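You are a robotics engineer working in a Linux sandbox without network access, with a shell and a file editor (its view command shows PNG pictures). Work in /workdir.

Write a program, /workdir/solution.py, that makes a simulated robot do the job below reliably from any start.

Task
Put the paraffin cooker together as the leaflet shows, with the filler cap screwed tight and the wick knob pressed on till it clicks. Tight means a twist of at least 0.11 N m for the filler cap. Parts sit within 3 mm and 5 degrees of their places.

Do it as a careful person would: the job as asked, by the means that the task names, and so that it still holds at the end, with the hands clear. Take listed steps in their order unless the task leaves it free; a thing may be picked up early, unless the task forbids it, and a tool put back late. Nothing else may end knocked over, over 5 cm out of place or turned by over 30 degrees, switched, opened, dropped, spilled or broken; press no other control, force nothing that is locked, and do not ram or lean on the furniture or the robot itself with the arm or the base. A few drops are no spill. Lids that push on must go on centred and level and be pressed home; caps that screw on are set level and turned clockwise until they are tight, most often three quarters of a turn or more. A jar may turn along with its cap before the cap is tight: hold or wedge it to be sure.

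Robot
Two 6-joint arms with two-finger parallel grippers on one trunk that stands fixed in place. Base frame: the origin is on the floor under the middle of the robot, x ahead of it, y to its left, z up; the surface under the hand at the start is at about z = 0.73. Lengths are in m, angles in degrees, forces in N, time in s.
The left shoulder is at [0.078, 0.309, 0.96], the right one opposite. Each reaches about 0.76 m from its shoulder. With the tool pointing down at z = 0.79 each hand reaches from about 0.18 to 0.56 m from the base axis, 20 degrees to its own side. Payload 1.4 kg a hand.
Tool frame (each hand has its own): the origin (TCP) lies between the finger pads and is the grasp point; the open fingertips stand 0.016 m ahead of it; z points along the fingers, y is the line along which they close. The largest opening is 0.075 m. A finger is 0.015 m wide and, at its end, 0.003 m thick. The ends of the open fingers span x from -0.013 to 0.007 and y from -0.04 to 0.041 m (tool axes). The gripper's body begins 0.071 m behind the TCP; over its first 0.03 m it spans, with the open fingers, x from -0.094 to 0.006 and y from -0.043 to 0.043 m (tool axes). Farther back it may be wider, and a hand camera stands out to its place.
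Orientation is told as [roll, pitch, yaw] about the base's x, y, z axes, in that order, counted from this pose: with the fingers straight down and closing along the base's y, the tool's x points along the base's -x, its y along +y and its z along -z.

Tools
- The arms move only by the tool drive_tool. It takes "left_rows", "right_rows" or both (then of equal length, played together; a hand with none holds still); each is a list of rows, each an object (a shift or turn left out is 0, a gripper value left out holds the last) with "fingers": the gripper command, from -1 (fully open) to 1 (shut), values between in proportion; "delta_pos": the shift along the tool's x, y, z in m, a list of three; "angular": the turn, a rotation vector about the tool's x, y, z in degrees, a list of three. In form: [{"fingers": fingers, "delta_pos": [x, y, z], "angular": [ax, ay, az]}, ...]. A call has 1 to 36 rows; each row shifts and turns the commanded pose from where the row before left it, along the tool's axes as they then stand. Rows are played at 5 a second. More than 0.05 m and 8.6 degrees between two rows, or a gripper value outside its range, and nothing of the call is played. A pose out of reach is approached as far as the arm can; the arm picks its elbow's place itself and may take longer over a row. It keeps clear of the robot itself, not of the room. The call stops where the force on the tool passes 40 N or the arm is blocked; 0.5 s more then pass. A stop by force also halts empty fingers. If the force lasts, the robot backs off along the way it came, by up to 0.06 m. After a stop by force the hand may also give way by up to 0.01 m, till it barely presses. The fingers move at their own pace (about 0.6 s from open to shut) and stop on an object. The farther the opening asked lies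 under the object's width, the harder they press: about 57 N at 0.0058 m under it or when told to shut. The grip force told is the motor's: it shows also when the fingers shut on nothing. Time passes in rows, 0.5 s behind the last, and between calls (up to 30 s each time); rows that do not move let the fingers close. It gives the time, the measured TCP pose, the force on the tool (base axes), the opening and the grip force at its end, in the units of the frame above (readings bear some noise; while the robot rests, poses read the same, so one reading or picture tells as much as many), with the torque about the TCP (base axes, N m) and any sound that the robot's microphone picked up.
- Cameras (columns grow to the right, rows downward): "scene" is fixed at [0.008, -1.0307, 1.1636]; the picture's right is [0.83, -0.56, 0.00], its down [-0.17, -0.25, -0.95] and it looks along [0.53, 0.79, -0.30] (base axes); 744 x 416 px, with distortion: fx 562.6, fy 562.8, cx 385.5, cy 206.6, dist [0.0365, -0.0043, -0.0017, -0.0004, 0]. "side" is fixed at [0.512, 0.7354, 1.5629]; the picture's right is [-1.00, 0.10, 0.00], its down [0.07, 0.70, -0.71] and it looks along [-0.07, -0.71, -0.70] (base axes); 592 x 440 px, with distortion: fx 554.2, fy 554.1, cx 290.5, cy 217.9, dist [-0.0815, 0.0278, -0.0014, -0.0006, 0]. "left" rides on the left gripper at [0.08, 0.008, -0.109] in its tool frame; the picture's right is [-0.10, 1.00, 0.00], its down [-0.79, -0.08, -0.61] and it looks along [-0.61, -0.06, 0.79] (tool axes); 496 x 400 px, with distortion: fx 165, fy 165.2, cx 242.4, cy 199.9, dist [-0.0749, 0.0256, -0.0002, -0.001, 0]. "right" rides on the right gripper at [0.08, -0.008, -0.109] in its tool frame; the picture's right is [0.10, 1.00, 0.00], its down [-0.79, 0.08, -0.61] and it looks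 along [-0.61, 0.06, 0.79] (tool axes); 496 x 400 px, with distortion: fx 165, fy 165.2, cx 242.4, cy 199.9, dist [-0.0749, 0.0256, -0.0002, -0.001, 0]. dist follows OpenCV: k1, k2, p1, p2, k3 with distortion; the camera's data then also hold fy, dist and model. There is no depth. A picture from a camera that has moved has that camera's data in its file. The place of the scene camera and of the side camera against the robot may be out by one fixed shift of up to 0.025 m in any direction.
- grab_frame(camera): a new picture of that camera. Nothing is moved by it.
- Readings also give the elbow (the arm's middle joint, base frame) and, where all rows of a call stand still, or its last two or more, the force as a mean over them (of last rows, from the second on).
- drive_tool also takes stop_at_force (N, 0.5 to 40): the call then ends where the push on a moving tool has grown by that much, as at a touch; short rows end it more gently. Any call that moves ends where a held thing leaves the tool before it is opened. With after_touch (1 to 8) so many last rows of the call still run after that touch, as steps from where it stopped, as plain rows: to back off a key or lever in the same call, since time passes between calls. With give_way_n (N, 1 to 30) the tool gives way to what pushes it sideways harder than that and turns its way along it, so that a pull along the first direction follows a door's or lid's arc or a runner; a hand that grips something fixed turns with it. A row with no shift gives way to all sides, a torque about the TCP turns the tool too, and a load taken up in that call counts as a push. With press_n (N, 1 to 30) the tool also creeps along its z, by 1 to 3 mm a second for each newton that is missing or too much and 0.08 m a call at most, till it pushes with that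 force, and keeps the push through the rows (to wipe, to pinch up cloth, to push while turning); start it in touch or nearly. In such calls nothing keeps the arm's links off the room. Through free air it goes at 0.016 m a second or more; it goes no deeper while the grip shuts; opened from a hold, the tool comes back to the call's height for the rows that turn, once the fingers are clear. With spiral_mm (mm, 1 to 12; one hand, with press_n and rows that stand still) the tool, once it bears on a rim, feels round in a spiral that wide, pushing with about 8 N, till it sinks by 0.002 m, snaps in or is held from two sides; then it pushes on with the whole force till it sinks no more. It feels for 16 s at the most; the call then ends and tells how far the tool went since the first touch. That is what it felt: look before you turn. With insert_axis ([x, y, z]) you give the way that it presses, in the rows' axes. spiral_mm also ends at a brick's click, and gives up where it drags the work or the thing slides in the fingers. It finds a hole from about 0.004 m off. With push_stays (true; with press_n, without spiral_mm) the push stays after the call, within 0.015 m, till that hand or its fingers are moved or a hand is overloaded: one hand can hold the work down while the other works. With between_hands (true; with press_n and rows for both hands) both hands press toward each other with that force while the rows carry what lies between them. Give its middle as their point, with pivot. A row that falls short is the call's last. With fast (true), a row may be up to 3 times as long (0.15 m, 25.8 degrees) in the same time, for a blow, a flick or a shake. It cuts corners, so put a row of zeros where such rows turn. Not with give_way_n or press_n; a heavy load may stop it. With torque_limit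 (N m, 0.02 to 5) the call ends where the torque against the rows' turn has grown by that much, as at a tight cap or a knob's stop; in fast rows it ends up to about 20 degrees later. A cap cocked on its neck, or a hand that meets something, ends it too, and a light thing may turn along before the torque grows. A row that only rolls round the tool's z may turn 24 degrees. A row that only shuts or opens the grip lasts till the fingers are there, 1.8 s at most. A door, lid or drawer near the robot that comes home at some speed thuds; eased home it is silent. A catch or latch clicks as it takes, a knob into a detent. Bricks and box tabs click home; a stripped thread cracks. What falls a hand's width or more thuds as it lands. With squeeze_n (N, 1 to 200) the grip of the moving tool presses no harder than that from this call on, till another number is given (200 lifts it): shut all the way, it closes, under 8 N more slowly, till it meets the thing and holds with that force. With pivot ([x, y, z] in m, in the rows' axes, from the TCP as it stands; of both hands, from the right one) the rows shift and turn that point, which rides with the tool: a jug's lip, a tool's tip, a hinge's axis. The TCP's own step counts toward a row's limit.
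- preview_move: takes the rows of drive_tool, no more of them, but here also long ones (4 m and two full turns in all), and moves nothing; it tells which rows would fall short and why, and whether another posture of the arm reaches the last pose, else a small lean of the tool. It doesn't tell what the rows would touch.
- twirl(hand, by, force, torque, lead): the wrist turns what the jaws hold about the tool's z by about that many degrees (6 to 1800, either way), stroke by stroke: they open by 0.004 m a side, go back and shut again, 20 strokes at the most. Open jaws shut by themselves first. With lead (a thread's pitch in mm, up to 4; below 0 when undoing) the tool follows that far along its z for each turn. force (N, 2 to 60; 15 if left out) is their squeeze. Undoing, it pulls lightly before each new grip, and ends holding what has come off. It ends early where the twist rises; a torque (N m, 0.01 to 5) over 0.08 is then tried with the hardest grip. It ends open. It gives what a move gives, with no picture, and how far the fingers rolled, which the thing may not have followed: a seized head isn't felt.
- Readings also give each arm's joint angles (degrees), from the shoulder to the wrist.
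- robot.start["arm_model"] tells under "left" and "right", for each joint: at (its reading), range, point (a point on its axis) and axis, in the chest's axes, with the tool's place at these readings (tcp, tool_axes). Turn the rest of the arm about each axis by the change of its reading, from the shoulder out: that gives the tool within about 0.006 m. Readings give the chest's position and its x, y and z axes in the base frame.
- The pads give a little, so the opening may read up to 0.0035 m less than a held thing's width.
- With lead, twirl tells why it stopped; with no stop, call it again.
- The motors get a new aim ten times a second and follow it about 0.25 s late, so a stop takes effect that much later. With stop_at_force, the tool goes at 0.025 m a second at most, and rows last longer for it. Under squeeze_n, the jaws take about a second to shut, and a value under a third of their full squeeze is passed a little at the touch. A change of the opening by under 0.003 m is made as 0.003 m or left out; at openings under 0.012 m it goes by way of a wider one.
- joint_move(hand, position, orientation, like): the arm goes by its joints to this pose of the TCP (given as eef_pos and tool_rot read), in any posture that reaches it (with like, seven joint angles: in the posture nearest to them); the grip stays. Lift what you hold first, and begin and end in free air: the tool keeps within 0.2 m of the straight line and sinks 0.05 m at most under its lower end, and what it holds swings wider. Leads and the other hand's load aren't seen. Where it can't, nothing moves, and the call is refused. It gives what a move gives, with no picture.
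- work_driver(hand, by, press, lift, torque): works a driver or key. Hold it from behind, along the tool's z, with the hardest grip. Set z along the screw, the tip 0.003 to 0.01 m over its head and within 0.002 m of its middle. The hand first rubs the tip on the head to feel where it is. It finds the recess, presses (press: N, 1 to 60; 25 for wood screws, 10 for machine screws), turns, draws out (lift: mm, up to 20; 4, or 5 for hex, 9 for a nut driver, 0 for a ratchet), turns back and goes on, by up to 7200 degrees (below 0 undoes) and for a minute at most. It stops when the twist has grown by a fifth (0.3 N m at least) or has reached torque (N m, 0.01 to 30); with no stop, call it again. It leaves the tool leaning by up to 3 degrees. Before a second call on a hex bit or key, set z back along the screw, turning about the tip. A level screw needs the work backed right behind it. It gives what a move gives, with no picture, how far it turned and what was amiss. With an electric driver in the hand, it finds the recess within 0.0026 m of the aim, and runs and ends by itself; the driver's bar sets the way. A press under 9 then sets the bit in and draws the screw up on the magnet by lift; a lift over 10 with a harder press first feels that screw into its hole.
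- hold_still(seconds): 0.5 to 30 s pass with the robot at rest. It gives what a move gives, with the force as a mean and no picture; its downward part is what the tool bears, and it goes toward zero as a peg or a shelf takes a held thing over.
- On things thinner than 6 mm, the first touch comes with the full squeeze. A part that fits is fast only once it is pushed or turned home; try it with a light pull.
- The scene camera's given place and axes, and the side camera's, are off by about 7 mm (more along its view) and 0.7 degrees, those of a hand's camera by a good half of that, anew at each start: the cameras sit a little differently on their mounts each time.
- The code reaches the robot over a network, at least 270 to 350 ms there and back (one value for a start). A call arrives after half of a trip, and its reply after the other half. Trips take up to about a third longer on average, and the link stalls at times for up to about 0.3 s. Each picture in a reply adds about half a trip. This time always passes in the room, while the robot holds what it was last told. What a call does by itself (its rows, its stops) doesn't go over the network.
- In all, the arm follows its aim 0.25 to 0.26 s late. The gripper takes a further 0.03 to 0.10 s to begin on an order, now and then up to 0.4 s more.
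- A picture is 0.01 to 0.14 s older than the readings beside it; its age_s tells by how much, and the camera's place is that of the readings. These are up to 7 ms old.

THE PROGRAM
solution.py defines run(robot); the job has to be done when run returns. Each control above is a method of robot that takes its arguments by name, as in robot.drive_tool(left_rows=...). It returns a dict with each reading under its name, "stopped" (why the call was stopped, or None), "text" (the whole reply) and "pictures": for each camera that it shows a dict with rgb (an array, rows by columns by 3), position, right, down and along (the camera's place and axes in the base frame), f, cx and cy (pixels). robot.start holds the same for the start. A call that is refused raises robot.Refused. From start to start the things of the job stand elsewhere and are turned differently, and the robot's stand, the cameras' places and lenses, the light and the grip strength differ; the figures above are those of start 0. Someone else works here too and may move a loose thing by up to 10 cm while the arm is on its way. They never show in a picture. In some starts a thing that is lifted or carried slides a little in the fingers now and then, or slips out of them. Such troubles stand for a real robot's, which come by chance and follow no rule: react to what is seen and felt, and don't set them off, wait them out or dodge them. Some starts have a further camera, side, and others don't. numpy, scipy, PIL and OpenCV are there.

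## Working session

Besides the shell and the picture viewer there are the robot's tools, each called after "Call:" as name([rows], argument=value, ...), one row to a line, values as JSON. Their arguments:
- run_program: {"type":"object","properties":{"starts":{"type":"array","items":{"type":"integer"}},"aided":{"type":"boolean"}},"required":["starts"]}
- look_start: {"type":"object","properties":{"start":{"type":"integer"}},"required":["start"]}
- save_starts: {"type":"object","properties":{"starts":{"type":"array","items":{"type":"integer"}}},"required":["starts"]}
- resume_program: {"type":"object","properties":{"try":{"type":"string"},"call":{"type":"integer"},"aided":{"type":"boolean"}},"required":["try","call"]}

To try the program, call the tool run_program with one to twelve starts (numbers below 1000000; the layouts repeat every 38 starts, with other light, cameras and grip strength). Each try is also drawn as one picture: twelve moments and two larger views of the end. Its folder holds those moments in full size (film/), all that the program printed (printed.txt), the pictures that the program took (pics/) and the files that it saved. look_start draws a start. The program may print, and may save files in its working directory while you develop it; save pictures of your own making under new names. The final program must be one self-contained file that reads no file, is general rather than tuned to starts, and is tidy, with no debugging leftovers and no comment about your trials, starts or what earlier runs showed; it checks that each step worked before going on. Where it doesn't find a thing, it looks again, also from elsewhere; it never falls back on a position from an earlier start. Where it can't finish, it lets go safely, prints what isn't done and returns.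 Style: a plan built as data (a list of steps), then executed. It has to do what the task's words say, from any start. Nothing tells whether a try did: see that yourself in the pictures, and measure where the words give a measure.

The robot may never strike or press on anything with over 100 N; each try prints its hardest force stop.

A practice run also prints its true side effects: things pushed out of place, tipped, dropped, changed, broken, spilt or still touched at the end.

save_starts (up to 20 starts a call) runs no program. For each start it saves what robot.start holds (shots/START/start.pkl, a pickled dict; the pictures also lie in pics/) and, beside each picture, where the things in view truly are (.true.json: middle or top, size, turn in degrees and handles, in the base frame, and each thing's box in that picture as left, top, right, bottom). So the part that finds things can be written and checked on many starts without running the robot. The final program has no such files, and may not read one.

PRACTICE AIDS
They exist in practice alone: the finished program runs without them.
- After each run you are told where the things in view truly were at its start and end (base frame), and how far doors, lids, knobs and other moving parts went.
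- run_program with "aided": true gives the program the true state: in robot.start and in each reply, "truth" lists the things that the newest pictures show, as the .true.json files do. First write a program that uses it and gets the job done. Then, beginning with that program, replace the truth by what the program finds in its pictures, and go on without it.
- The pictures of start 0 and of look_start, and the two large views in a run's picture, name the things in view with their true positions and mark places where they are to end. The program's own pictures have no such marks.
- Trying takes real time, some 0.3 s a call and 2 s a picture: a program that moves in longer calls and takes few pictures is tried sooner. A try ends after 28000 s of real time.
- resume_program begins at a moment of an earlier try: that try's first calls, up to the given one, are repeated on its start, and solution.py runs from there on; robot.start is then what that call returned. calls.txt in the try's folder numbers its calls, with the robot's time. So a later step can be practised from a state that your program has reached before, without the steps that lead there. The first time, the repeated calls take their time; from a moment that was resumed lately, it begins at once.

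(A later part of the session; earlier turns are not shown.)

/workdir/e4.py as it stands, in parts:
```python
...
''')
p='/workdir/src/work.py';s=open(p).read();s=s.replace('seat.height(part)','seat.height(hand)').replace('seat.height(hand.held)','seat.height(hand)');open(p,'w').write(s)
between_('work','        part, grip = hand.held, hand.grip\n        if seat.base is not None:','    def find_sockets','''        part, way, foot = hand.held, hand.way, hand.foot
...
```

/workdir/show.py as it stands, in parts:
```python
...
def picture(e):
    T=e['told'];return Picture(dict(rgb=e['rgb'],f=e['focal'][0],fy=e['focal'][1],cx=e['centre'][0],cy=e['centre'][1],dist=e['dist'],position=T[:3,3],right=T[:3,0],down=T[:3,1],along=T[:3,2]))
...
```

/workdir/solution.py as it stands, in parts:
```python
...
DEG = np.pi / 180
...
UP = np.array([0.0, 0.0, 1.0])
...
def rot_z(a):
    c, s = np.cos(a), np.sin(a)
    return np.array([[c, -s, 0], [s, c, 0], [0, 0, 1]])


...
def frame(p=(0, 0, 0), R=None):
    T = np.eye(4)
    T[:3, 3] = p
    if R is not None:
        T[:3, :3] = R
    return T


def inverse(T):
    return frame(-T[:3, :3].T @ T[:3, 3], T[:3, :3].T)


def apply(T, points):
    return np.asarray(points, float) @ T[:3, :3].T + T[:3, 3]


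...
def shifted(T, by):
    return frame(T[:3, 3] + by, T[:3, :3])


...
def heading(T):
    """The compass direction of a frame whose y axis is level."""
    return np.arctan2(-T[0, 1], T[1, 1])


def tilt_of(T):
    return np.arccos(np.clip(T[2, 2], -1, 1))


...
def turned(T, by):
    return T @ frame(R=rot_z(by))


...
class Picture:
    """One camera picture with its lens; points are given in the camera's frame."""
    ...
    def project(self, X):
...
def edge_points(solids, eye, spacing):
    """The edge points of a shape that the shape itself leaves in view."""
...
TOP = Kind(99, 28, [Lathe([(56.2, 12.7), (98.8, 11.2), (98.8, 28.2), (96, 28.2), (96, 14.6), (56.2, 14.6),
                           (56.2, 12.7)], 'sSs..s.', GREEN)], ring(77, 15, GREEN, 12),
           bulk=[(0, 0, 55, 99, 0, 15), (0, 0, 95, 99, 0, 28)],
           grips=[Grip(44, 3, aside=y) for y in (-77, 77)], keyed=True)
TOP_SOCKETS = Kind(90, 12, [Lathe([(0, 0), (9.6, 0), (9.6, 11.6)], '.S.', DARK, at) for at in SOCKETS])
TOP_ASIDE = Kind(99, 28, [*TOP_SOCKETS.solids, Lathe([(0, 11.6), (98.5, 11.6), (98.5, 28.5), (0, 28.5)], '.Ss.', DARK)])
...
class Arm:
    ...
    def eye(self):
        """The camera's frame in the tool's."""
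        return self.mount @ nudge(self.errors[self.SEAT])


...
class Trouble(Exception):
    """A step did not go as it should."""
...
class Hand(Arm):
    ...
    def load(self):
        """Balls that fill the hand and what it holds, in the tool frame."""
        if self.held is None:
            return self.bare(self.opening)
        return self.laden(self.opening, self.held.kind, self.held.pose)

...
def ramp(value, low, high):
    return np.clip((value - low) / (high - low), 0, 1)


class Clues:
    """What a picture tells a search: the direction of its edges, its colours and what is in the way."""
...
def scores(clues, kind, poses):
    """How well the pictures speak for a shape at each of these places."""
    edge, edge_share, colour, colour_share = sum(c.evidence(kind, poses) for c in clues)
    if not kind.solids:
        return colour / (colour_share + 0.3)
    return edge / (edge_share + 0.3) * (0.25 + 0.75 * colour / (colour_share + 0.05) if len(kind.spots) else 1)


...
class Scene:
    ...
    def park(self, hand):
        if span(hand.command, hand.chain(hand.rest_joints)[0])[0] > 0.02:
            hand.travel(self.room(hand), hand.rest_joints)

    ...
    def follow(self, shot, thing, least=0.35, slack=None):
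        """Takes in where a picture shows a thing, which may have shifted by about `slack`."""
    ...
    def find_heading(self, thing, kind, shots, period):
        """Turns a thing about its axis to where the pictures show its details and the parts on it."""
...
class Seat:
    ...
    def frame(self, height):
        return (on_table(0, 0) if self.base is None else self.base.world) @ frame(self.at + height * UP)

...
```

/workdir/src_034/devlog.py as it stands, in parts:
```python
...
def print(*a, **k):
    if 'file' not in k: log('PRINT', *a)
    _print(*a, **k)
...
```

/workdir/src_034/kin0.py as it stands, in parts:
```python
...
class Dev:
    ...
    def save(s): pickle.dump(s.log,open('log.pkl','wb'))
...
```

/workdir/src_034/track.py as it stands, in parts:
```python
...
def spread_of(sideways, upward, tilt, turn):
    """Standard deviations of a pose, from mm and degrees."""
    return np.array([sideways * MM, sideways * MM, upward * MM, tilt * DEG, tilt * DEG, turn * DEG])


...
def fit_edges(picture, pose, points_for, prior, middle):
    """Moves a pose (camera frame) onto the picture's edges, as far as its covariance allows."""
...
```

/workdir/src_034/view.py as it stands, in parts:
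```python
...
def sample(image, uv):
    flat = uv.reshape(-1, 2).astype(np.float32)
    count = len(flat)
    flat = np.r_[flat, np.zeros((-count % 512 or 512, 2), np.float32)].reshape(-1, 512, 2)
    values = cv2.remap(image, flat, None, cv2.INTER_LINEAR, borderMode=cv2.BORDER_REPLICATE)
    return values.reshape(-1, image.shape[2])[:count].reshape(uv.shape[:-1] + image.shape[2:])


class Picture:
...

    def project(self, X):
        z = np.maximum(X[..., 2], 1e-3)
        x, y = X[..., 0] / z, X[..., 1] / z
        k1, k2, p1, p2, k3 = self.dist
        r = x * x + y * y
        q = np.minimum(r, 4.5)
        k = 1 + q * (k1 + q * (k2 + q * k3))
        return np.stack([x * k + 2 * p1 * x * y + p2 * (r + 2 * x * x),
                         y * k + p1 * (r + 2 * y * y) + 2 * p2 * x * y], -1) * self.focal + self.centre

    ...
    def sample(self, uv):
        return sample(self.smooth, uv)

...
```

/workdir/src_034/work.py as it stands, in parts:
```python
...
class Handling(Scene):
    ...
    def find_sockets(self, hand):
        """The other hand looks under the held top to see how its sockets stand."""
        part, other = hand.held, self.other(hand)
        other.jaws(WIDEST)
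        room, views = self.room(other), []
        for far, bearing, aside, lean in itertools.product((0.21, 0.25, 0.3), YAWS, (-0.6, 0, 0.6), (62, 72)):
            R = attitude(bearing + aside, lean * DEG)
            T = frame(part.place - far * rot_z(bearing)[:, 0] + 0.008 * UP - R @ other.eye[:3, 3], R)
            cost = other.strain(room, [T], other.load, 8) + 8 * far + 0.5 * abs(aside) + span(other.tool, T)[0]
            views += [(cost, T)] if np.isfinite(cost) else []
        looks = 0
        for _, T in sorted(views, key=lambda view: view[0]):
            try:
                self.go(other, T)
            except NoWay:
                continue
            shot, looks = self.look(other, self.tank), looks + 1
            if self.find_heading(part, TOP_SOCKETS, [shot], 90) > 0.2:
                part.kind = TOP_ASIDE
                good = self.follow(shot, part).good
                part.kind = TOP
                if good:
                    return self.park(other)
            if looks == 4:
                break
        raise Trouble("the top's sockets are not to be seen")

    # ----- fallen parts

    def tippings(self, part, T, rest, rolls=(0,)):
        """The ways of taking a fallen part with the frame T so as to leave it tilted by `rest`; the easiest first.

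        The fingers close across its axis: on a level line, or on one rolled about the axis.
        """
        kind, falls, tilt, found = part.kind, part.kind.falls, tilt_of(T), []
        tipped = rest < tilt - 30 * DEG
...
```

```bash
cd /workdir; cat > t80.py <<'E'
import json,sys,itertools,numpy as np,cv2
from PIL import Image
import solution as S
from solution import *
from scipy.optimize import minimize
class Sh: pass
def mk(k,f):
    d=json.load(open(f'runs/034_start1066/pics/{k}_right.json')); d['rgb']=f(np.asarray(Image.open(f'runs/034_start1066/pics/{k}_right.png').convert('RGB'),np.float32))
    s=Sh(); s.picture=Picture(d); s.camera=s.picture.told; s.blocks=[]; return s
fs={'raw':lambda a:a,'x3':lambda a:np.minimum(a*3,255),'log':lambda a:100*np.log1p(a/20)}
tiles=[]
for k in ['605','610','612']:
    s=mk(k,fs['log']); c=Clues(s,[])
    best=(-1,)
    g=np.array(list(itertools.product(np.arange(-.02,.021,.004),np.arange(-.02,.021,.004),np.arange(-.02,.021,.002))))
    for turn in range(-45,45,15):
        P=np.tile(frame((0.422,-0.005,0.92),rot_z(turn*DEG)),(len(g),1,1)); P[:,:3,3]+=g
        v=scores([c],TOP_ASIDE,P)
        if v.max()>best[0]: best=(v.max(),P[v.argmax()])
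    T0=best[1]
    def pose(x): return frame(T0[:3,3]+x[:3]*.002, cv2.Rodrigues(x[3:]*[.02,.02,.08])[0]@T0[:3,:3])
    r=min((minimize(lambda x:-scores([c],TOP_ASIDE,pose(x)[None])[0],x0,method='Nelder-Mead',options=dict(initial_simplex=x0+np.vstack([np.zeros(6),np.eye(6)]),maxfev=150)) for x0 in [np.zeros(6),np.r_[0,0,0,2,0,0.],np.r_[0,0,0,-2,0,0.]]),key=lambda r:r.fun)
    T=pose(r.x); print(k,best[0],-r.fun,T[:3,3].round(4),heading(T)/DEG,tilt_of(T)/DEG)
    for n,f in fs.items():
        s2=mk(k,f); c2=Clues(s2,[])
        print('  ',n,' '.join('%.2f'%scores([c2],TOP_SOCKETS,turned(T,t*DEG)[None])[0] for t in range(-44,46,4)))
    X=inverse(s.camera)@T; E=edge_points(TOP_ASIDE.solids,inverse(X)[:3,3],0.003); uv=s.picture.project(apply(X,E[:,:3]))
    x0,y0=(uv.mean(0)-(100,45)).astype(int)
    im=cv2.resize(np.clip(s.picture.rgb,0,255).astype(np.uint8)[y0:y0+90,x0:x0+200],None,fx=4,fy=4,interpolation=cv2.INTER_CUBIC); im2=im.copy()
    for u in uv: cv2.circle(im2,tuple(((u-(x0,y0)+.5)*4).astype(int)),1,(255,0,255),-1)
    tiles.append(np.hstack([im,im2]))
Image.fromarray(np.vstack(tiles)).save('/tmp/o.png')
E
timeout 100 python t80.py; grep -n "^TINTS" -A3 src/*.py; grep -n "def measure" -A62 src/track.py; grep -n "def shoot" -A10 src/scene.py
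```

```text
605 0.3021585 0.34459540699271 [0.4182 0.0014 0.9164] 31.4293657553958 1.135153924141638
   raw 0.13 0.10 0.10 0.12 0.11 0.07 0.05 0.04 0.07 0.04 0.12 0.09 0.03 0.00 -0.04 -0.01 -0.08 -0.06 0.00 -0.12 -0.08 -0.03 0.04
   x3 0.14 0.12 0.12 0.15 0.15 0.10 0.06 0.07 0.12 0.07 0.18 0.13 0.06 0.02 -0.02 -0.01 -0.10 -0.06 0.01 -0.17 -0.09 -0.03 0.03
   log 0.14 0.12 0.13 0.15 0.16 0.11 0.06 0.08 0.12 0.08 0.17 0.13 0.06 0.03 -0.02 -0.01 -0.08 -0.05 0.01 -0.16 -0.09 -0.02 0.03
610 0.33980566 0.39047441823797974 [0.4319 0.0045 0.9178] 29.71565818357767 0.9706306742204325
   raw -0.00 0.08 0.25 0.13 0.10 0.05 0.03 -0.00 -0.01 0.00 0.03 0.04 -0.04 -0.06 -0.05 -0.08 -0.09 -0.14 -0.15 -0.11 -0.00 -0.05 -0.05
   x3 -0.00 0.14 0.33 0.18 0.15 0.08 0.06 0.01 -0.01 0.01 0.05 0.07 -0.04 -0.05 -0.05 -0.08 -0.12 -0.19 -0.23 -0.16 -0.02 -0.08 -0.07
   log -0.00 0.15 0.34 0.19 0.14 0.07 0.04 0.02 -0.00 0.01 0.05 0.08 -0.02 -0.04 -0.03 -0.08 -0.12 -0.17 -0.21 -0.14 -0.02 -0.08 -0.06
612 0.3697594 0.38144824567077407 [0.4427 0.0113 0.9209] -15.296821689020737 0.643358550586685
   raw 0.05 0.05 0.03 0.02 -0.05 -0.00 -0.00 -0.02 0.00 0.04 0.09 0.17 0.13 0.12 0.14 0.16 0.11 0.10 0.15 0.15 0.13 0.09 0.06
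   x3 0.05 0.05 0.05 0.04 -0.04 -0.00 -0.02 -0.06 -0.04 0.02 0.08 0.21 0.13 0.13 0.18 0.21 0.12 0.12 0.18 0.16 0.13 0.08 0.04
   log 0.05 0.05 0.04 0.04 -0.05 0.00 -0.02 -0.06 -0.04 0.03 0.08 0.22 0.14 0.15 0.19 0.22 0.13 0.13 0.19 0.17 0.14 0.10 0.05
src/shape.py:5:TINTS = np.array([[0, 0, 0], [-1.0, 0.9, 0.1], [0.7, -1.0, 0.0], [-0.58, -0.58, -0.58],
src/shape.py-6-                  [0.58, 0.58, 0.58], [0.6, 0.3, -1.0]])
src/shape.py-7-
src/shape.py-8-
288:    def measure(self, shot, thing, slack=None):
289-        """Fits a thing to a picture without changing the state."""
290-        arm, camera = shot.arm, shot.camera
291-        pose = inverse(camera) @ thing.world
292-        seen = adjoint(inverse(arm.eye)) @ self.sensitivity(arm, shot.reading)
293-        seen[:, arm.slots.start + 16:arm.slots.start + 22] += np.eye(6)
294-        J = self.sensitivity(thing) - adjoint(inverse(pose)) @ seen
295-        floor = thing.doubt(spread_of(0.12, 0.2, 0.15, 0.15), thing.kind.middle)
296-        prior = J @ self.cov @ J.T + floor + (0 if slack is None else thing.doubt(slack, thing.kind.middle))
297-        fit = fit_edges(shot.picture, pose, lambda T: self.points_in_view(shot, thing, T, camera),
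298-                        prior, thing.kind.middle)
299-        fit.J, fit.floor = J, floor
300-        fit.surprise = np.sqrt(fit.shift @ np.linalg.solve(prior, fit.shift))
301-        return fit
302-
303-    def accept(self, fit):
304-        blunt = np.linalg.inv(np.eye(6) + fit.information @ fit.floor)
305-        self.correct(fit.J, blunt @ fit.information, blunt @ fit.pull)
306-
307-    def constrain(self, row, change, spread):
308-        """Takes in that `row` @ state has to change by this much."""
309-        self.correct(row[None], np.array([[spread ** -2]]), np.array([change / spread ** 2]))
310-
311-    def seat_camera(self, shot):
312-        """Learns how the camera sits on the hand from the outline of the open fingers."""
313-        arm, E = shot.arm, finger_edges()
314-        J = np.zeros((6, len(self.cov)))
315-        J[:, arm.slots.start + 16:arm.slots.start + 22] = -adjoint(arm.eye)
316-        floor = np.diag(spread_of(0.5, 0.7, 0.3, 0.3) ** 2)
317-        fit = fit_edges(shot.picture, inverse(arm.eye), lambda T: E, J @ self.cov @ J.T + floor, np.zeros(3))
318-        fit.J, fit.floor = J, floor
319-        if fit.quality > 0.5:
320-            self.accept(fit)
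321-        return fit.quality > 0.5
322-
323-
60:    def shoot(self, hand):
61-        shot = hand.shoot()
62-        self.tracker.arrive(hand, shot.reading)
63-        return shot
64-
65-    def follow(self, shot, thing, least=0.35, slack=None):
66-        """Takes in where a picture shows a thing, which may have shifted by about `slack`."""
67-        fit = self.tracker.measure(shot, thing)
68-        if slack is not None:
69-            loose = self.tracker.measure(shot, thing, slack)
70-            if loose.count >= 15 and loose.quality > max(fit.quality + (0.08 if fit.surprise < 5 else -0.05), 0.45):
```

View /tmp/o.png

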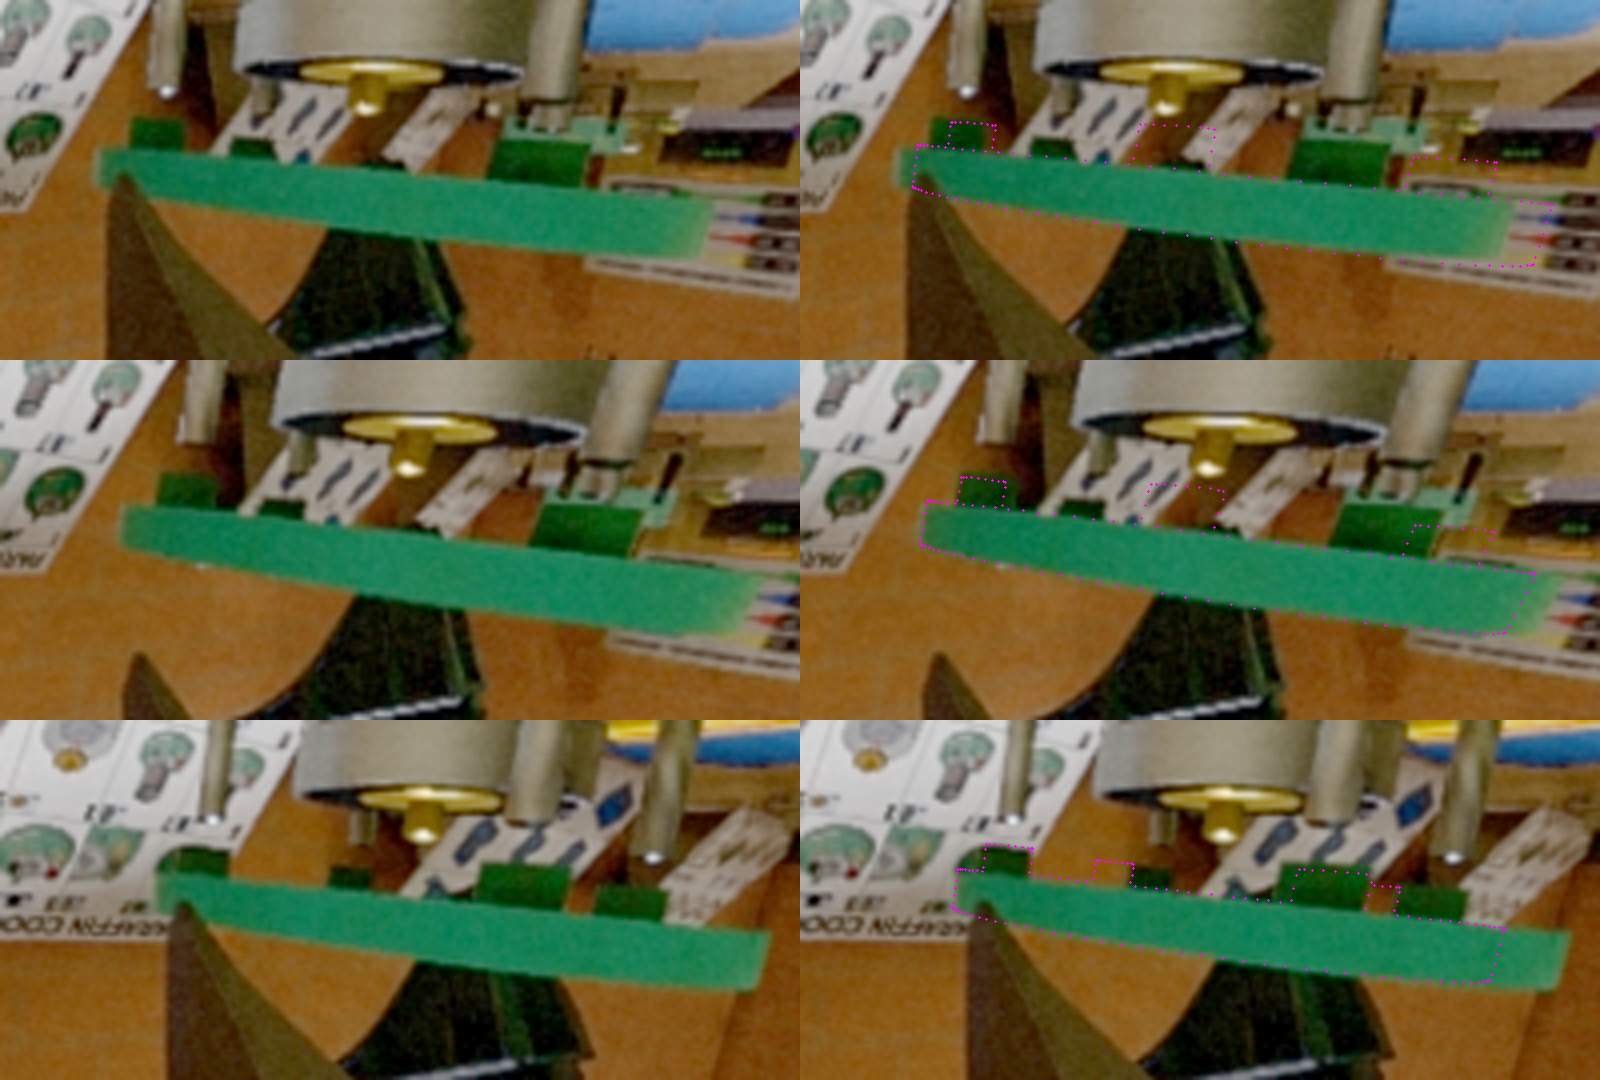

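```bash
cd /workdir; cat > t81.py <<'E'
import json,sys,itertools,numpy as np,cv2
from PIL import Image
from solution import *
from scipy.optimize import minimize
class Sh: pass
def mk(k,green):
    d=json.load(open(f'runs/034_start1066/pics/{k}_right.json')); d['rgb']=np.asarray(Image.open(f'runs/034_start1066/pics/{k}_right.png').convert('RGB'),np.float32)
    s=Sh(); s.picture=p=Picture(d); s.camera=s.picture.told; s.blocks=[]
    if green:
        r,g,b=np.moveaxis(p.smooth+5,-1,0)
        p.smooth=np.dstack([150*ramp((g-np.maximum(r,b))/(r+g+b),0.1,-0.04)]*3).astype(np.float32)
    return s
def job(k):
    s=mk(k,1); c=Clues(s,[])
    g=np.array(list(itertools.product(np.arange(-.024,.025,.003),np.arange(-.024,.025,.003),np.arange(-.014,.015,.002))))
    cand=[]
    for turn in range(-45,45,5):
        P=np.tile(frame((0.422,-0.005,0.92),rot_z(turn*DEG)),(len(g),1,1)); P[:,:3,3]+=g
        v=scores([c],TOP_ASIDE,P)+scores([c],TOP_SOCKETS,P)
        cand.append((v.max(),P[v.argmax()]))
    T0=max(cand,key=lambda a:a[0])[1]
    def pose(x): return frame(T0[:3,3]+x[:3]*.002, cv2.Rodrigues(x[3:]*[.02,.02,.04])[0]@T0[:3,:3])
    r=min((minimize(lambda x:-scores([c],TOP_ASIDE,pose(x)[None])[0]-scores([c],TOP_SOCKETS,pose(x)[None])[0],x0,method='Nelder-Mead',options=dict(initial_simplex=x0+np.vstack([np.zeros(6),np.eye(6)]),maxfev=200)) for x0 in [np.zeros(6),np.r_[0,0,0,2,0,0.],np.r_[0,0,0,-2,0,0.]]),key=lambda r:r.fun)
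    T=pose(r.x); out=f'{k} {-r.fun:.2f} {T[:3,3].round(4)} {heading(T)/DEG:.1f} {tilt_of(T)/DEG:.1f}\n'
    X=inverse(s.camera)@T
    for n in (0,1):
        s2=mk(k,n); c2=Clues(s2,[])
        out+=f'  {n} '+' '.join('%.2f'%scores([c2],TOP_SOCKETS,turned(T,t*DEG)[None])[0] for t in range(-44,46,4))+'\n'
        for dz in (-.003,0,.003):
            vs=[scores([c2],TOP_SOCKETS,shifted(turned(T,t*DEG),dz*UP)[None])[0] for t in range(-44,46,2)]
            out+=f'      dz {dz} best {max(vs):.2f} at {2*np.argmax(vs)-44}'
        f=fit_edges(s2.picture,X,lambda T:edge_points(TOP_ASIDE.solids,inverse(T)[:3,3],0.004),np.diag(spread_of(1.5,1.5,1.5,2)**2),TOP_ASIDE.middle)
        out+=f'\n      fit q {f.quality:.2f} n {f.count} shift {(f.shift*[1000,1000,1000,57,57,57]).round(1)}\n'
    E=edge_points(TOP_ASIDE.solids,inverse(X)[:3,3],0.003); uv=s.picture.project(apply(X,E[:,:3]))
    x0,y0=(uv.mean(0)-(100,45)).astype(int)
    im=cv2.resize(np.clip(s.picture.smooth,0,255).astype(np.uint8)[y0:y0+90,x0:x0+200],None,fx=4,fy=4,interpolation=cv2.INTER_CUBIC)
    im2=cv2.resize(np.clip(100*np.log1p(s.picture.rgb/20),0,255).astype(np.uint8)[y0:y0+90,x0:x0+200],None,fx=4,fy=4,interpolation=cv2.INTER_CUBIC)
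    for u in uv: cv2.circle(im2,tuple(((u-(x0,y0)+.5)*4).astype(int)),1,(255,0,255),-1)
    return out,np.hstack([im,im2])
res=[job(k) for k in ['605','607','610','612']]
for o,_ in res: print(o)
Image.fromarray(np.vstack([t for _,t in res])).save('/tmp/o.png')
E
timeout 100 python t81.py; grep -n "def ramp" -A3 src/*.py; grep -n "def fit_edges" -A55 src/track.py; grep -n "def points_in_view" -A25 src/track.py; cat build.sh
```

```text
605 0.64 [0.4333 0.0119 0.9177] -4.3 1.1
  0 -0.06 -0.05 -0.04 -0.09 -0.04 -0.02 0.01 0.04 -0.03 0.07 0.11 0.25 0.14 0.08 0.03 -0.00 -0.02 0.01 -0.05 -0.01 -0.02 -0.07 -0.09
      dz -0.003 best 0.17 at 0      dz 0 best 0.25 at 0      dz 0.003 best 0.00 at 0
      fit q 0.29 n 128 shift [-3.  -0.9 -0.2 -0.  -0.5 -2.4]
  1 -0.05 -0.05 -0.08 -0.05 -0.06 -0.01 -0.00 0.02 0.01 0.06 0.12 0.30 0.18 0.09 0.07 0.02 -0.03 -0.01 -0.01 0.01 0.02 -0.02 -0.04
      dz -0.003 best 0.17 at 0      dz 0 best 0.30 at 0      dz 0.003 best 0.07 at 0
      fit q 0.47 n 127 shift [-3.2 -0.9  0.9  0.5 -0.3 -2.6]

607 0.84 [ 0.4255 -0.0036  0.9226] -4.9 2.2
  0 -0.07 -0.05 -0.03 -0.06 -0.05 -0.03 -0.02 0.03 0.05 0.10 0.15 0.22 0.11 0.09 0.08 0.01 0.01 0.04 -0.00 -0.03 -0.08 -0.09 -0.08
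      dz -0.003 best 0.12 at 0      dz 0 best 0.22 at 0      dz 0.003 best 0.00 at 0
      fit q 0.28 n 137 shift [ 0.2  0.6 -0.5  0.2  0.5 -0.3]
  1 -0.05 -0.03 -0.01 -0.06 -0.07 -0.04 -0.03 0.01 0.09 0.20 0.25 0.41 0.27 0.15 0.12 0.10 0.06 0.03 -0.00 -0.01 -0.05 -0.09 -0.07
      dz -0.003 best 0.11 at 0      dz 0 best 0.41 at 0      dz 0.003 best 0.08 at 0
      fit q 0.62 n 137 shift [0.2 0.5 0.2 0.4 0.2 0.2]

610 0.63 [0.4362 0.0118 0.9194] -4.9 0.9
  0 -0.07 -0.06 -0.06 -0.10 -0.11 -0.10 -0.03 -0.02 -0.06 -0.00 0.02 0.17 0.07 0.06 0.01 -0.03 -0.04 -0.03 -0.06 -0.04 -0.02 -0.08 -0.04
      dz -0.003 best 0.15 at 0      dz 0 best 0.17 at 0      dz 0.003 best 0.00 at -34
      fit q 0.30 n 129 shift [-3.5 -0.1 -1.5 -0.4 -1.4 -2.2]
  1 -0.01 -0.05 -0.07 -0.05 -0.09 -0.05 -0.02 0.05 0.06 0.10 0.14 0.29 0.18 0.10 0.07 0.01 -0.04 -0.04 -0.05 -0.01 0.02 -0.01 -0.01
      dz -0.003 best 0.11 at 32      dz 0 best 0.29 at 0      dz 0.003 best 0.08 at 0
      fit q 0.47 n 127 shift [-3.2 -0.9  0.7  0.5 -0.4 -2.4]

612 0.86 [ 0.4255 -0.0043  0.9212] -4.8 2.2
  0 -0.02 -0.01 -0.03 -0.05 -0.07 -0.04 -0.01 -0.00 0.06 0.11 0.13 0.26 0.13 0.09 0.11 0.08 0.07 0.06 0.04 0.04 -0.05 -0.05 -0.04
      dz -0.003 best 0.13 at 0      dz 0 best 0.26 at 0      dz 0.003 best 0.04 at 0
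      fit q 0.30 n 139 shift [ 0.2  0.6 -0.8  0.   0.7 -0.2]
  1 -0.02 -0.02 -0.01 -0.03 -0.07 -0.04 -0.02 -0.01 0.07 0.15 0.23 0.43 0.21 0.17 0.12 0.15 0.10 0.05 0.00 0.02 -0.04 -0.05 -0.06
      dz -0.003 best 0.17 at 0      dz 0 best 0.43 at 0      dz 0.003 best 0.09 at 0
      fit q 0.59 n 137 shift [ 0.2  0.6  0.   0.2  0.4 -0.4]

src/find.py:3:def ramp(value, low, high):
src/find.py-4-    return np.clip((value - low) / (high - low), 0, 1)
src/find.py-5-
src/find.py-6-
114:def fit_edges(picture, pose, points_for, prior, middle):
115-    """Moves a pose (camera frame) onto the picture's edges, as far as its covariance allows."""
116-    def in_picture(E, T):
117-        X = apply(T, E[:, :3])
118-        uv, normal = picture.across(X, E[:, 3:6] @ T[:3, :3].T, E[:, 6:9] @ T[:3, :3].T)
119-        return X, uv, normal
120-
121-    def motion(P, T):
122-        ways = np.concatenate([np.tile(np.eye(3), (len(P), 1, 1)), np.cross(np.eye(3)[None], P[:, None])], 1)
123-        X = apply(T, P)
124-        return (picture.project(X[:, None] + 1e-5 * ways @ T[:3, :3].T) - picture.project(X)[:, None]) / 1e-5
125-
126-    shift = np.zeros(6)
127-    E = points_for(pose)
128-    if len(E) < 10:
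129-        return Fit(shift, count=len(E))
130-    G = motion(np.array([middle]), pose)[0].T
131-    wander = G @ prior @ G.T
132-    sigma = np.sqrt(np.linalg.eigvalsh(wander)[1])
133-    left = prior
134-    if sigma > 0.9:
135-        steps = np.arange(-1, 1.01, 1 / np.clip(np.ceil(3.5 * sigma), 4, 24)) * min(3.5 * sigma, 36)
136-        moves = np.stack(np.meshgrid(steps, steps), -1).reshape(-1, 2)
137-        some = E[::len(E) // 120 + 1]
138-        _, uv, normal = in_picture(some, pose)
139-        at = uv + moves[:, None]
140-        strength = edge_strength(picture.sample(at - 1.3 * normal) - picture.sample(at + 1.3 * normal),
141-                                 some[None, :, 9].astype(int))
142-        cost = (moves @ np.linalg.inv(wander + np.eye(2)) * moves).sum(1)
143-        gain = prior @ G.T @ np.linalg.inv(wander + 0.05 * np.eye(2))
144-        shift = gain @ moves[np.argmax((strength / (np.abs(strength) + 25)).mean(1) - 0.006 * cost)]
145-        left = prior - gain @ G @ prior
146-    ways = motion(E[:, :3], pose)
147-    width = np.clip(np.sqrt(np.einsum('nik,ij,njk->n', ways, left, ways).mean()), 1.3, 4.0)
148-    stiffness = np.linalg.inv(prior)
149-    widths = np.r_[np.geomspace(width, 0.8, int(4 + 2 * width)), 0.8, 0.8]
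150-    for i, width in enumerate(widths):
151-        T = pose @ nudge(shift)
152-        if i % 4 == 0:
153-            E = points_for(T)
154-            if len(E) < 10:
155-                return Fit(shift, count=len(E))
156-        _, uv, normal = in_picture(E, T)
157-        offset, weight = edge_offsets(picture, uv, normal, E[:, 9].astype(int), width)
158-        # Blur swells or shrinks an outline as a whole, so that is fitted along with the pose.
159-        J = np.c_[(motion(E[:, :3], T) * normal[:, None]).sum(-1), np.ones(len(E))]
160-        H, g = J.T @ (J * weight[:, None]), J.T @ (weight * offset)
161-        swell = H[6, 6] + 1 / 0.3 ** 2
162-        information = H[:6, :6] - np.outer(H[:6, 6], H[:6, 6]) / swell
163-        pull = g[:6] - H[:6, 6] * g[6] / swell + information @ shift
164-        shift = np.linalg.solve(information + stiffness, pull)
165-    return Fit(shift, information, pull, weight.mean(), len(E))
166-
167-
168-class Tracker:
169-    """A Kalman filter over the arms' errors and the poses of the things."""
282:    def points_in_view(self, shot, thing, pose, camera):
283-        eye = inverse(pose)[:3, 3]
284-        E = edge_points(thing.kind.solids, eye, 2.5 * np.linalg.norm(eye - thing.kind.middle) / shot.picture.focal[0])
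285-        E = E[~shot.blocked(apply(pose, E[:, :3]), 0.001 if thing.parent is shot.arm else 0.003)]
286-        return E[~self.covered(camera, apply(pose, E[:, :3] + 0.4 * MM * E[:, 6:9]), thing)]
287-
288-    def measure(self, shot, thing, slack=None):
289-        """Fits a thing to a picture without changing the state."""
290-        arm, camera = shot.arm, shot.camera
291-        pose = inverse(camera) @ thing.world
292-        seen = adjoint(inverse(arm.eye)) @ self.sensitivity(arm, shot.reading)
293-        seen[:, arm.slots.start + 16:arm.slots.start + 22] += np.eye(6)
294-        J = self.sensitivity(thing) - adjoint(inverse(pose)) @ seen
295-        floor = thing.doubt(spread_of(0.12, 0.2, 0.15, 0.15), thing.kind.middle)
296-        prior = J @ self.cov @ J.T + floor + (0 if slack is None else thing.doubt(slack, thing.kind.middle))
297-        fit = fit_edges(shot.picture, pose, lambda T: self.points_in_view(shot, thing, T, camera),
298-                        prior, thing.kind.middle)
299-        fit.J, fit.floor = J, floor
300-        fit.surprise = np.sqrt(fit.shift @ np.linalg.solve(prior, fit.shift))
301-        return fit
302-
303-    def accept(self, fit):
304-        blunt = np.linalg.inv(np.eye(6) + fit.information @ fit.floor)
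305-        self.correct(fit.J, blunt @ fit.information, blunt @ fit.pull)
306-
307-    def constrain(self, row, change, spread):
#!/bin/bash
# build.sh [dev tails...]
cd /workdir/src; M="geom.py shape.py view.py hand.py parts.py arm.py track.py motion.py find.py scene.py work.py job.py"
for f in "$@"; do M="$M $f.py"; done
cat $M > ../solution.py; python3 -m py_compile ../solution.py
```

View /tmp/o.png

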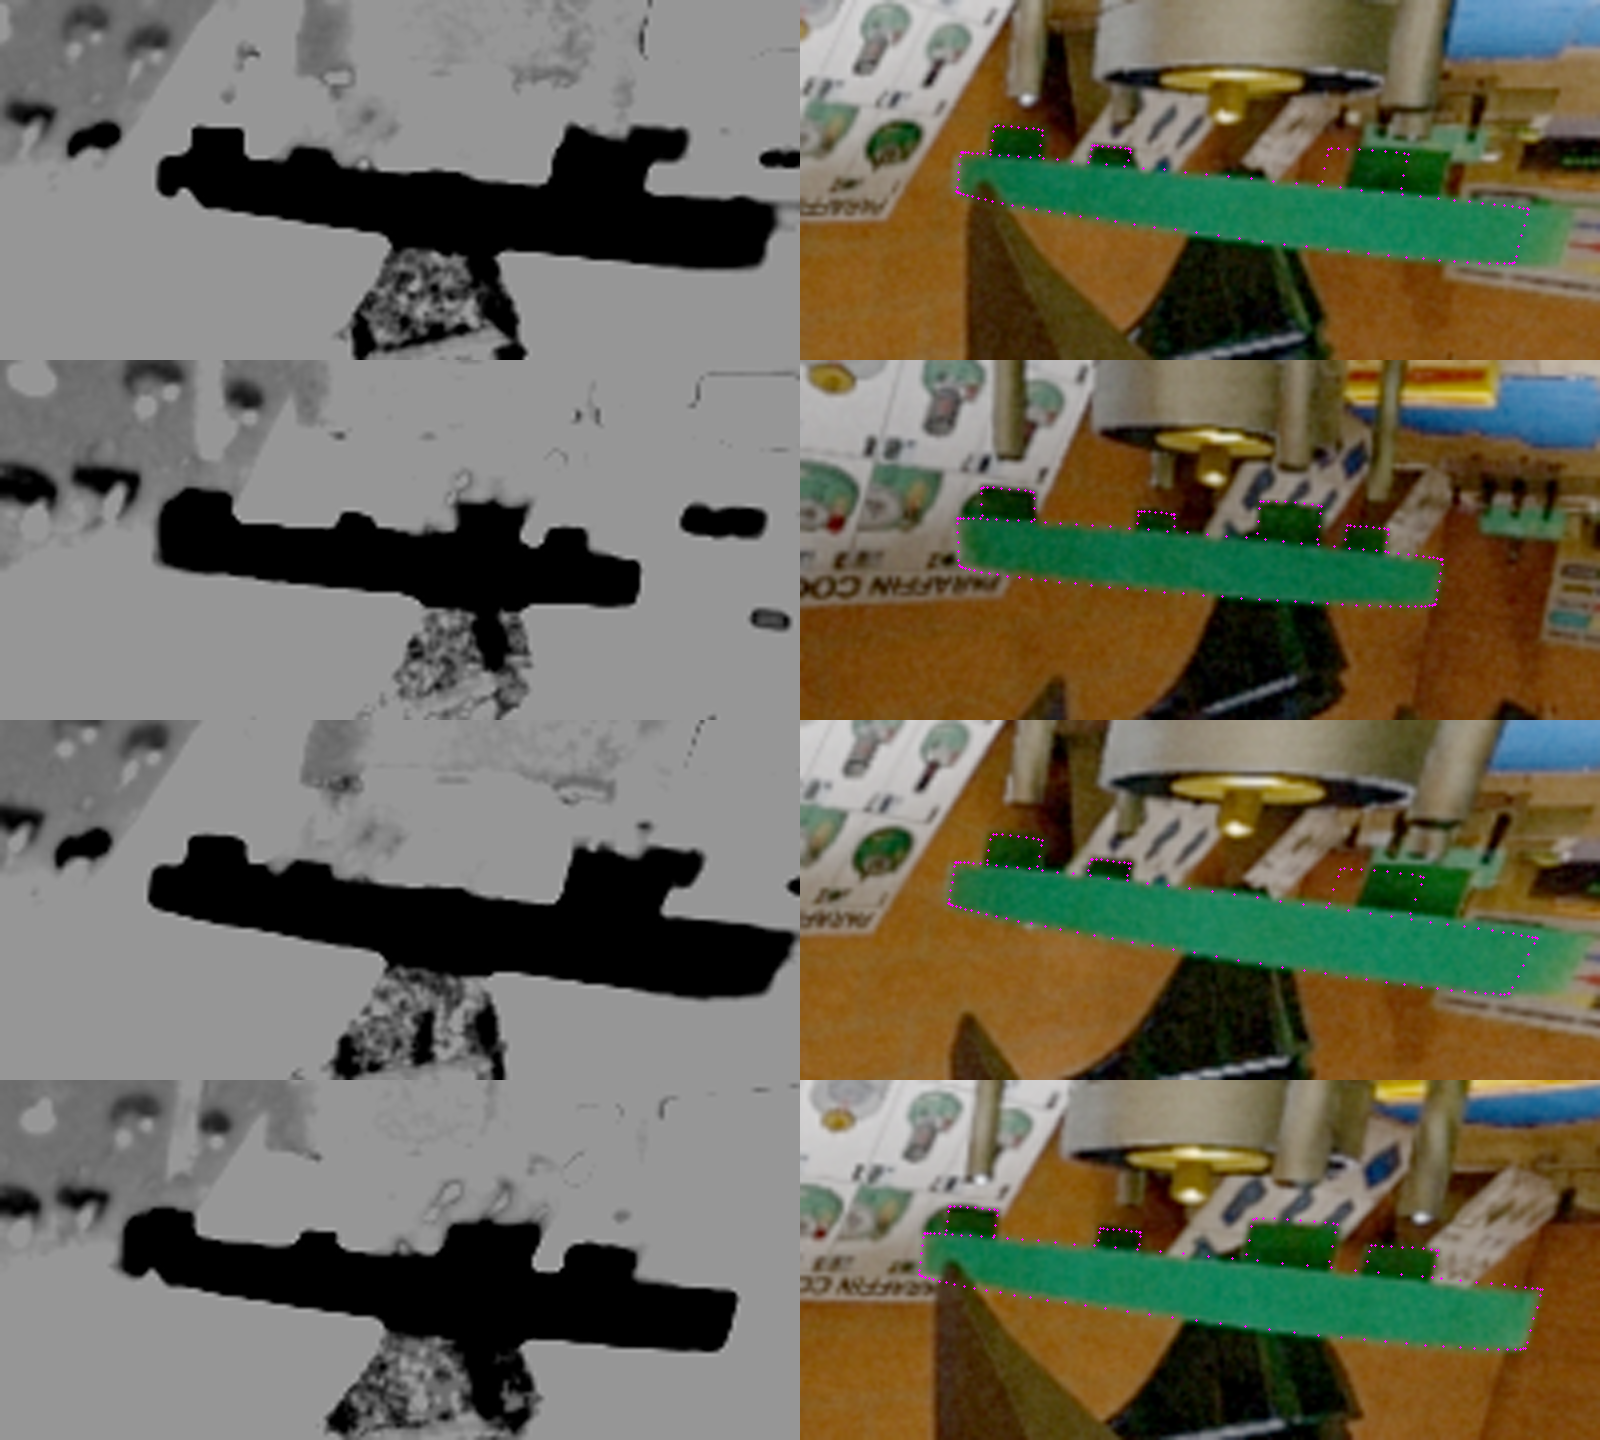

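```bash
cd /workdir; python - <<'E'
import re
p='src/view.py'; s=open(p).read()
s=s.replace('''    def project(self, X):
        z = np.maximum(X[..., 2], 1e-3)
''','''    def single_out_green(self):
        """Repaints the picture: what is green turns black and all else grey, however dim the light."""
        r, g, b = np.moveaxis(self.smooth + 5, -1, 0)
        self.smooth = np.dstack([150 * ramp((g - np.maximum(r, b)) / (r + g + b), 0.1, -0.04)] * 3)

    def project(self, X):
        z = np.maximum(X[..., 2], 1e-3)
''',1)
open(p,'w').write(s)
p='src/work.py'; s=open(p).read()
old=s[s.index("            if self.find_heading(part, TOP_SOCKETS, [shot], 90) > 0.2:"):s.index("    # ----- fallen parts")]
new='''            seen = self.fit_sockets(shot, part)
            if not seen and looks > 1:
                shot.picture.single_out_green()
                seen = self.fit_sockets(shot, part)
            if seen:
                return self.park(other)
            if looks == 4:
                break
        raise Trouble("the top's sockets are not to be seen")

    def fit_sockets(self, shot, top):
        """Takes in how a picture from the side shows the top's sockets; gives whether it does."""
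        if self.find_heading(top, TOP_SOCKETS, [shot], 90) <= 0.2:
            return False
        top.kind = TOP_ASIDE
        good = self.follow(shot, top).good
        top.kind = TOP
        return good

'''
s=s.replace(old,new,1)
open(p,'w').write(s)
E
./build.sh; diff v/solution_034.py solution.py; python - <<'E'
import json,numpy as np
from PIL import Image
from solution import *
d=json.load(open('runs/034_start1066/pics/612_right.json')); d['rgb']=np.asarray(Image.open('runs/034_start1066/pics/612_right.png').convert('RGB'))
p=Picture(d); p.single_out_green(); print(p.smooth.dtype,p.smooth.shape,p.smooth.flags['C_CONTIGUOUS'],p.sample(np.array([[300.,180.],[100,300]])))
class Sh: pass
s=Sh(); s.picture=p; s.camera=p.told; s.blocks=[]
print(scores([Clues(s,[])],TOP_SOCKETS,frame((0.4255,-0.0043,0.9212),rot_z(-4.8*DEG))[None]))
E
cp -r src src_035; cp solution.py v/solution_035.py
```

```text
225a226,230
>     def single_out_green(self):
>         """Repaints the picture: what is green turns black and all else grey, however dim the light."""
>         r, g, b = np.moveaxis(self.smooth + 5, -1, 0)
>         self.smooth = np.dstack([150 * ramp((g - np.maximum(r, b)) / (r + g + b), 0.1, -0.04)] * 3)
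> 
2094,2099c2099,2104
<             if self.find_heading(part, TOP_SOCKETS, [shot], 90) > 0.2:
<                 part.kind = TOP_ASIDE
<                 good = self.follow(shot, part).good
<                 part.kind = TOP
<                 if good:
<                     return self.park(other)
---
>             seen = self.fit_sockets(shot, part)
>             if not seen and looks > 1:
>                 shot.picture.single_out_green()
>                 seen = self.fit_sockets(shot, part)
>             if seen:
>                 return self.park(other)
2102a2108,2116
> 
>     def fit_sockets(self, shot, top):
>         """Takes in how a picture from the side shows the top's sockets; gives whether it does."""
>         if self.find_heading(top, TOP_SOCKETS, [shot], 90) <= 0.2:
>             return False
>         top.kind = TOP_ASIDE
>         good = self.follow(shot, top).good
>         top.kind = TOP
>         return good
float32 (400, 496, 3) True [[  0.   0.   0.]
 [150. 150. 150.]]
[0.21213801]
```

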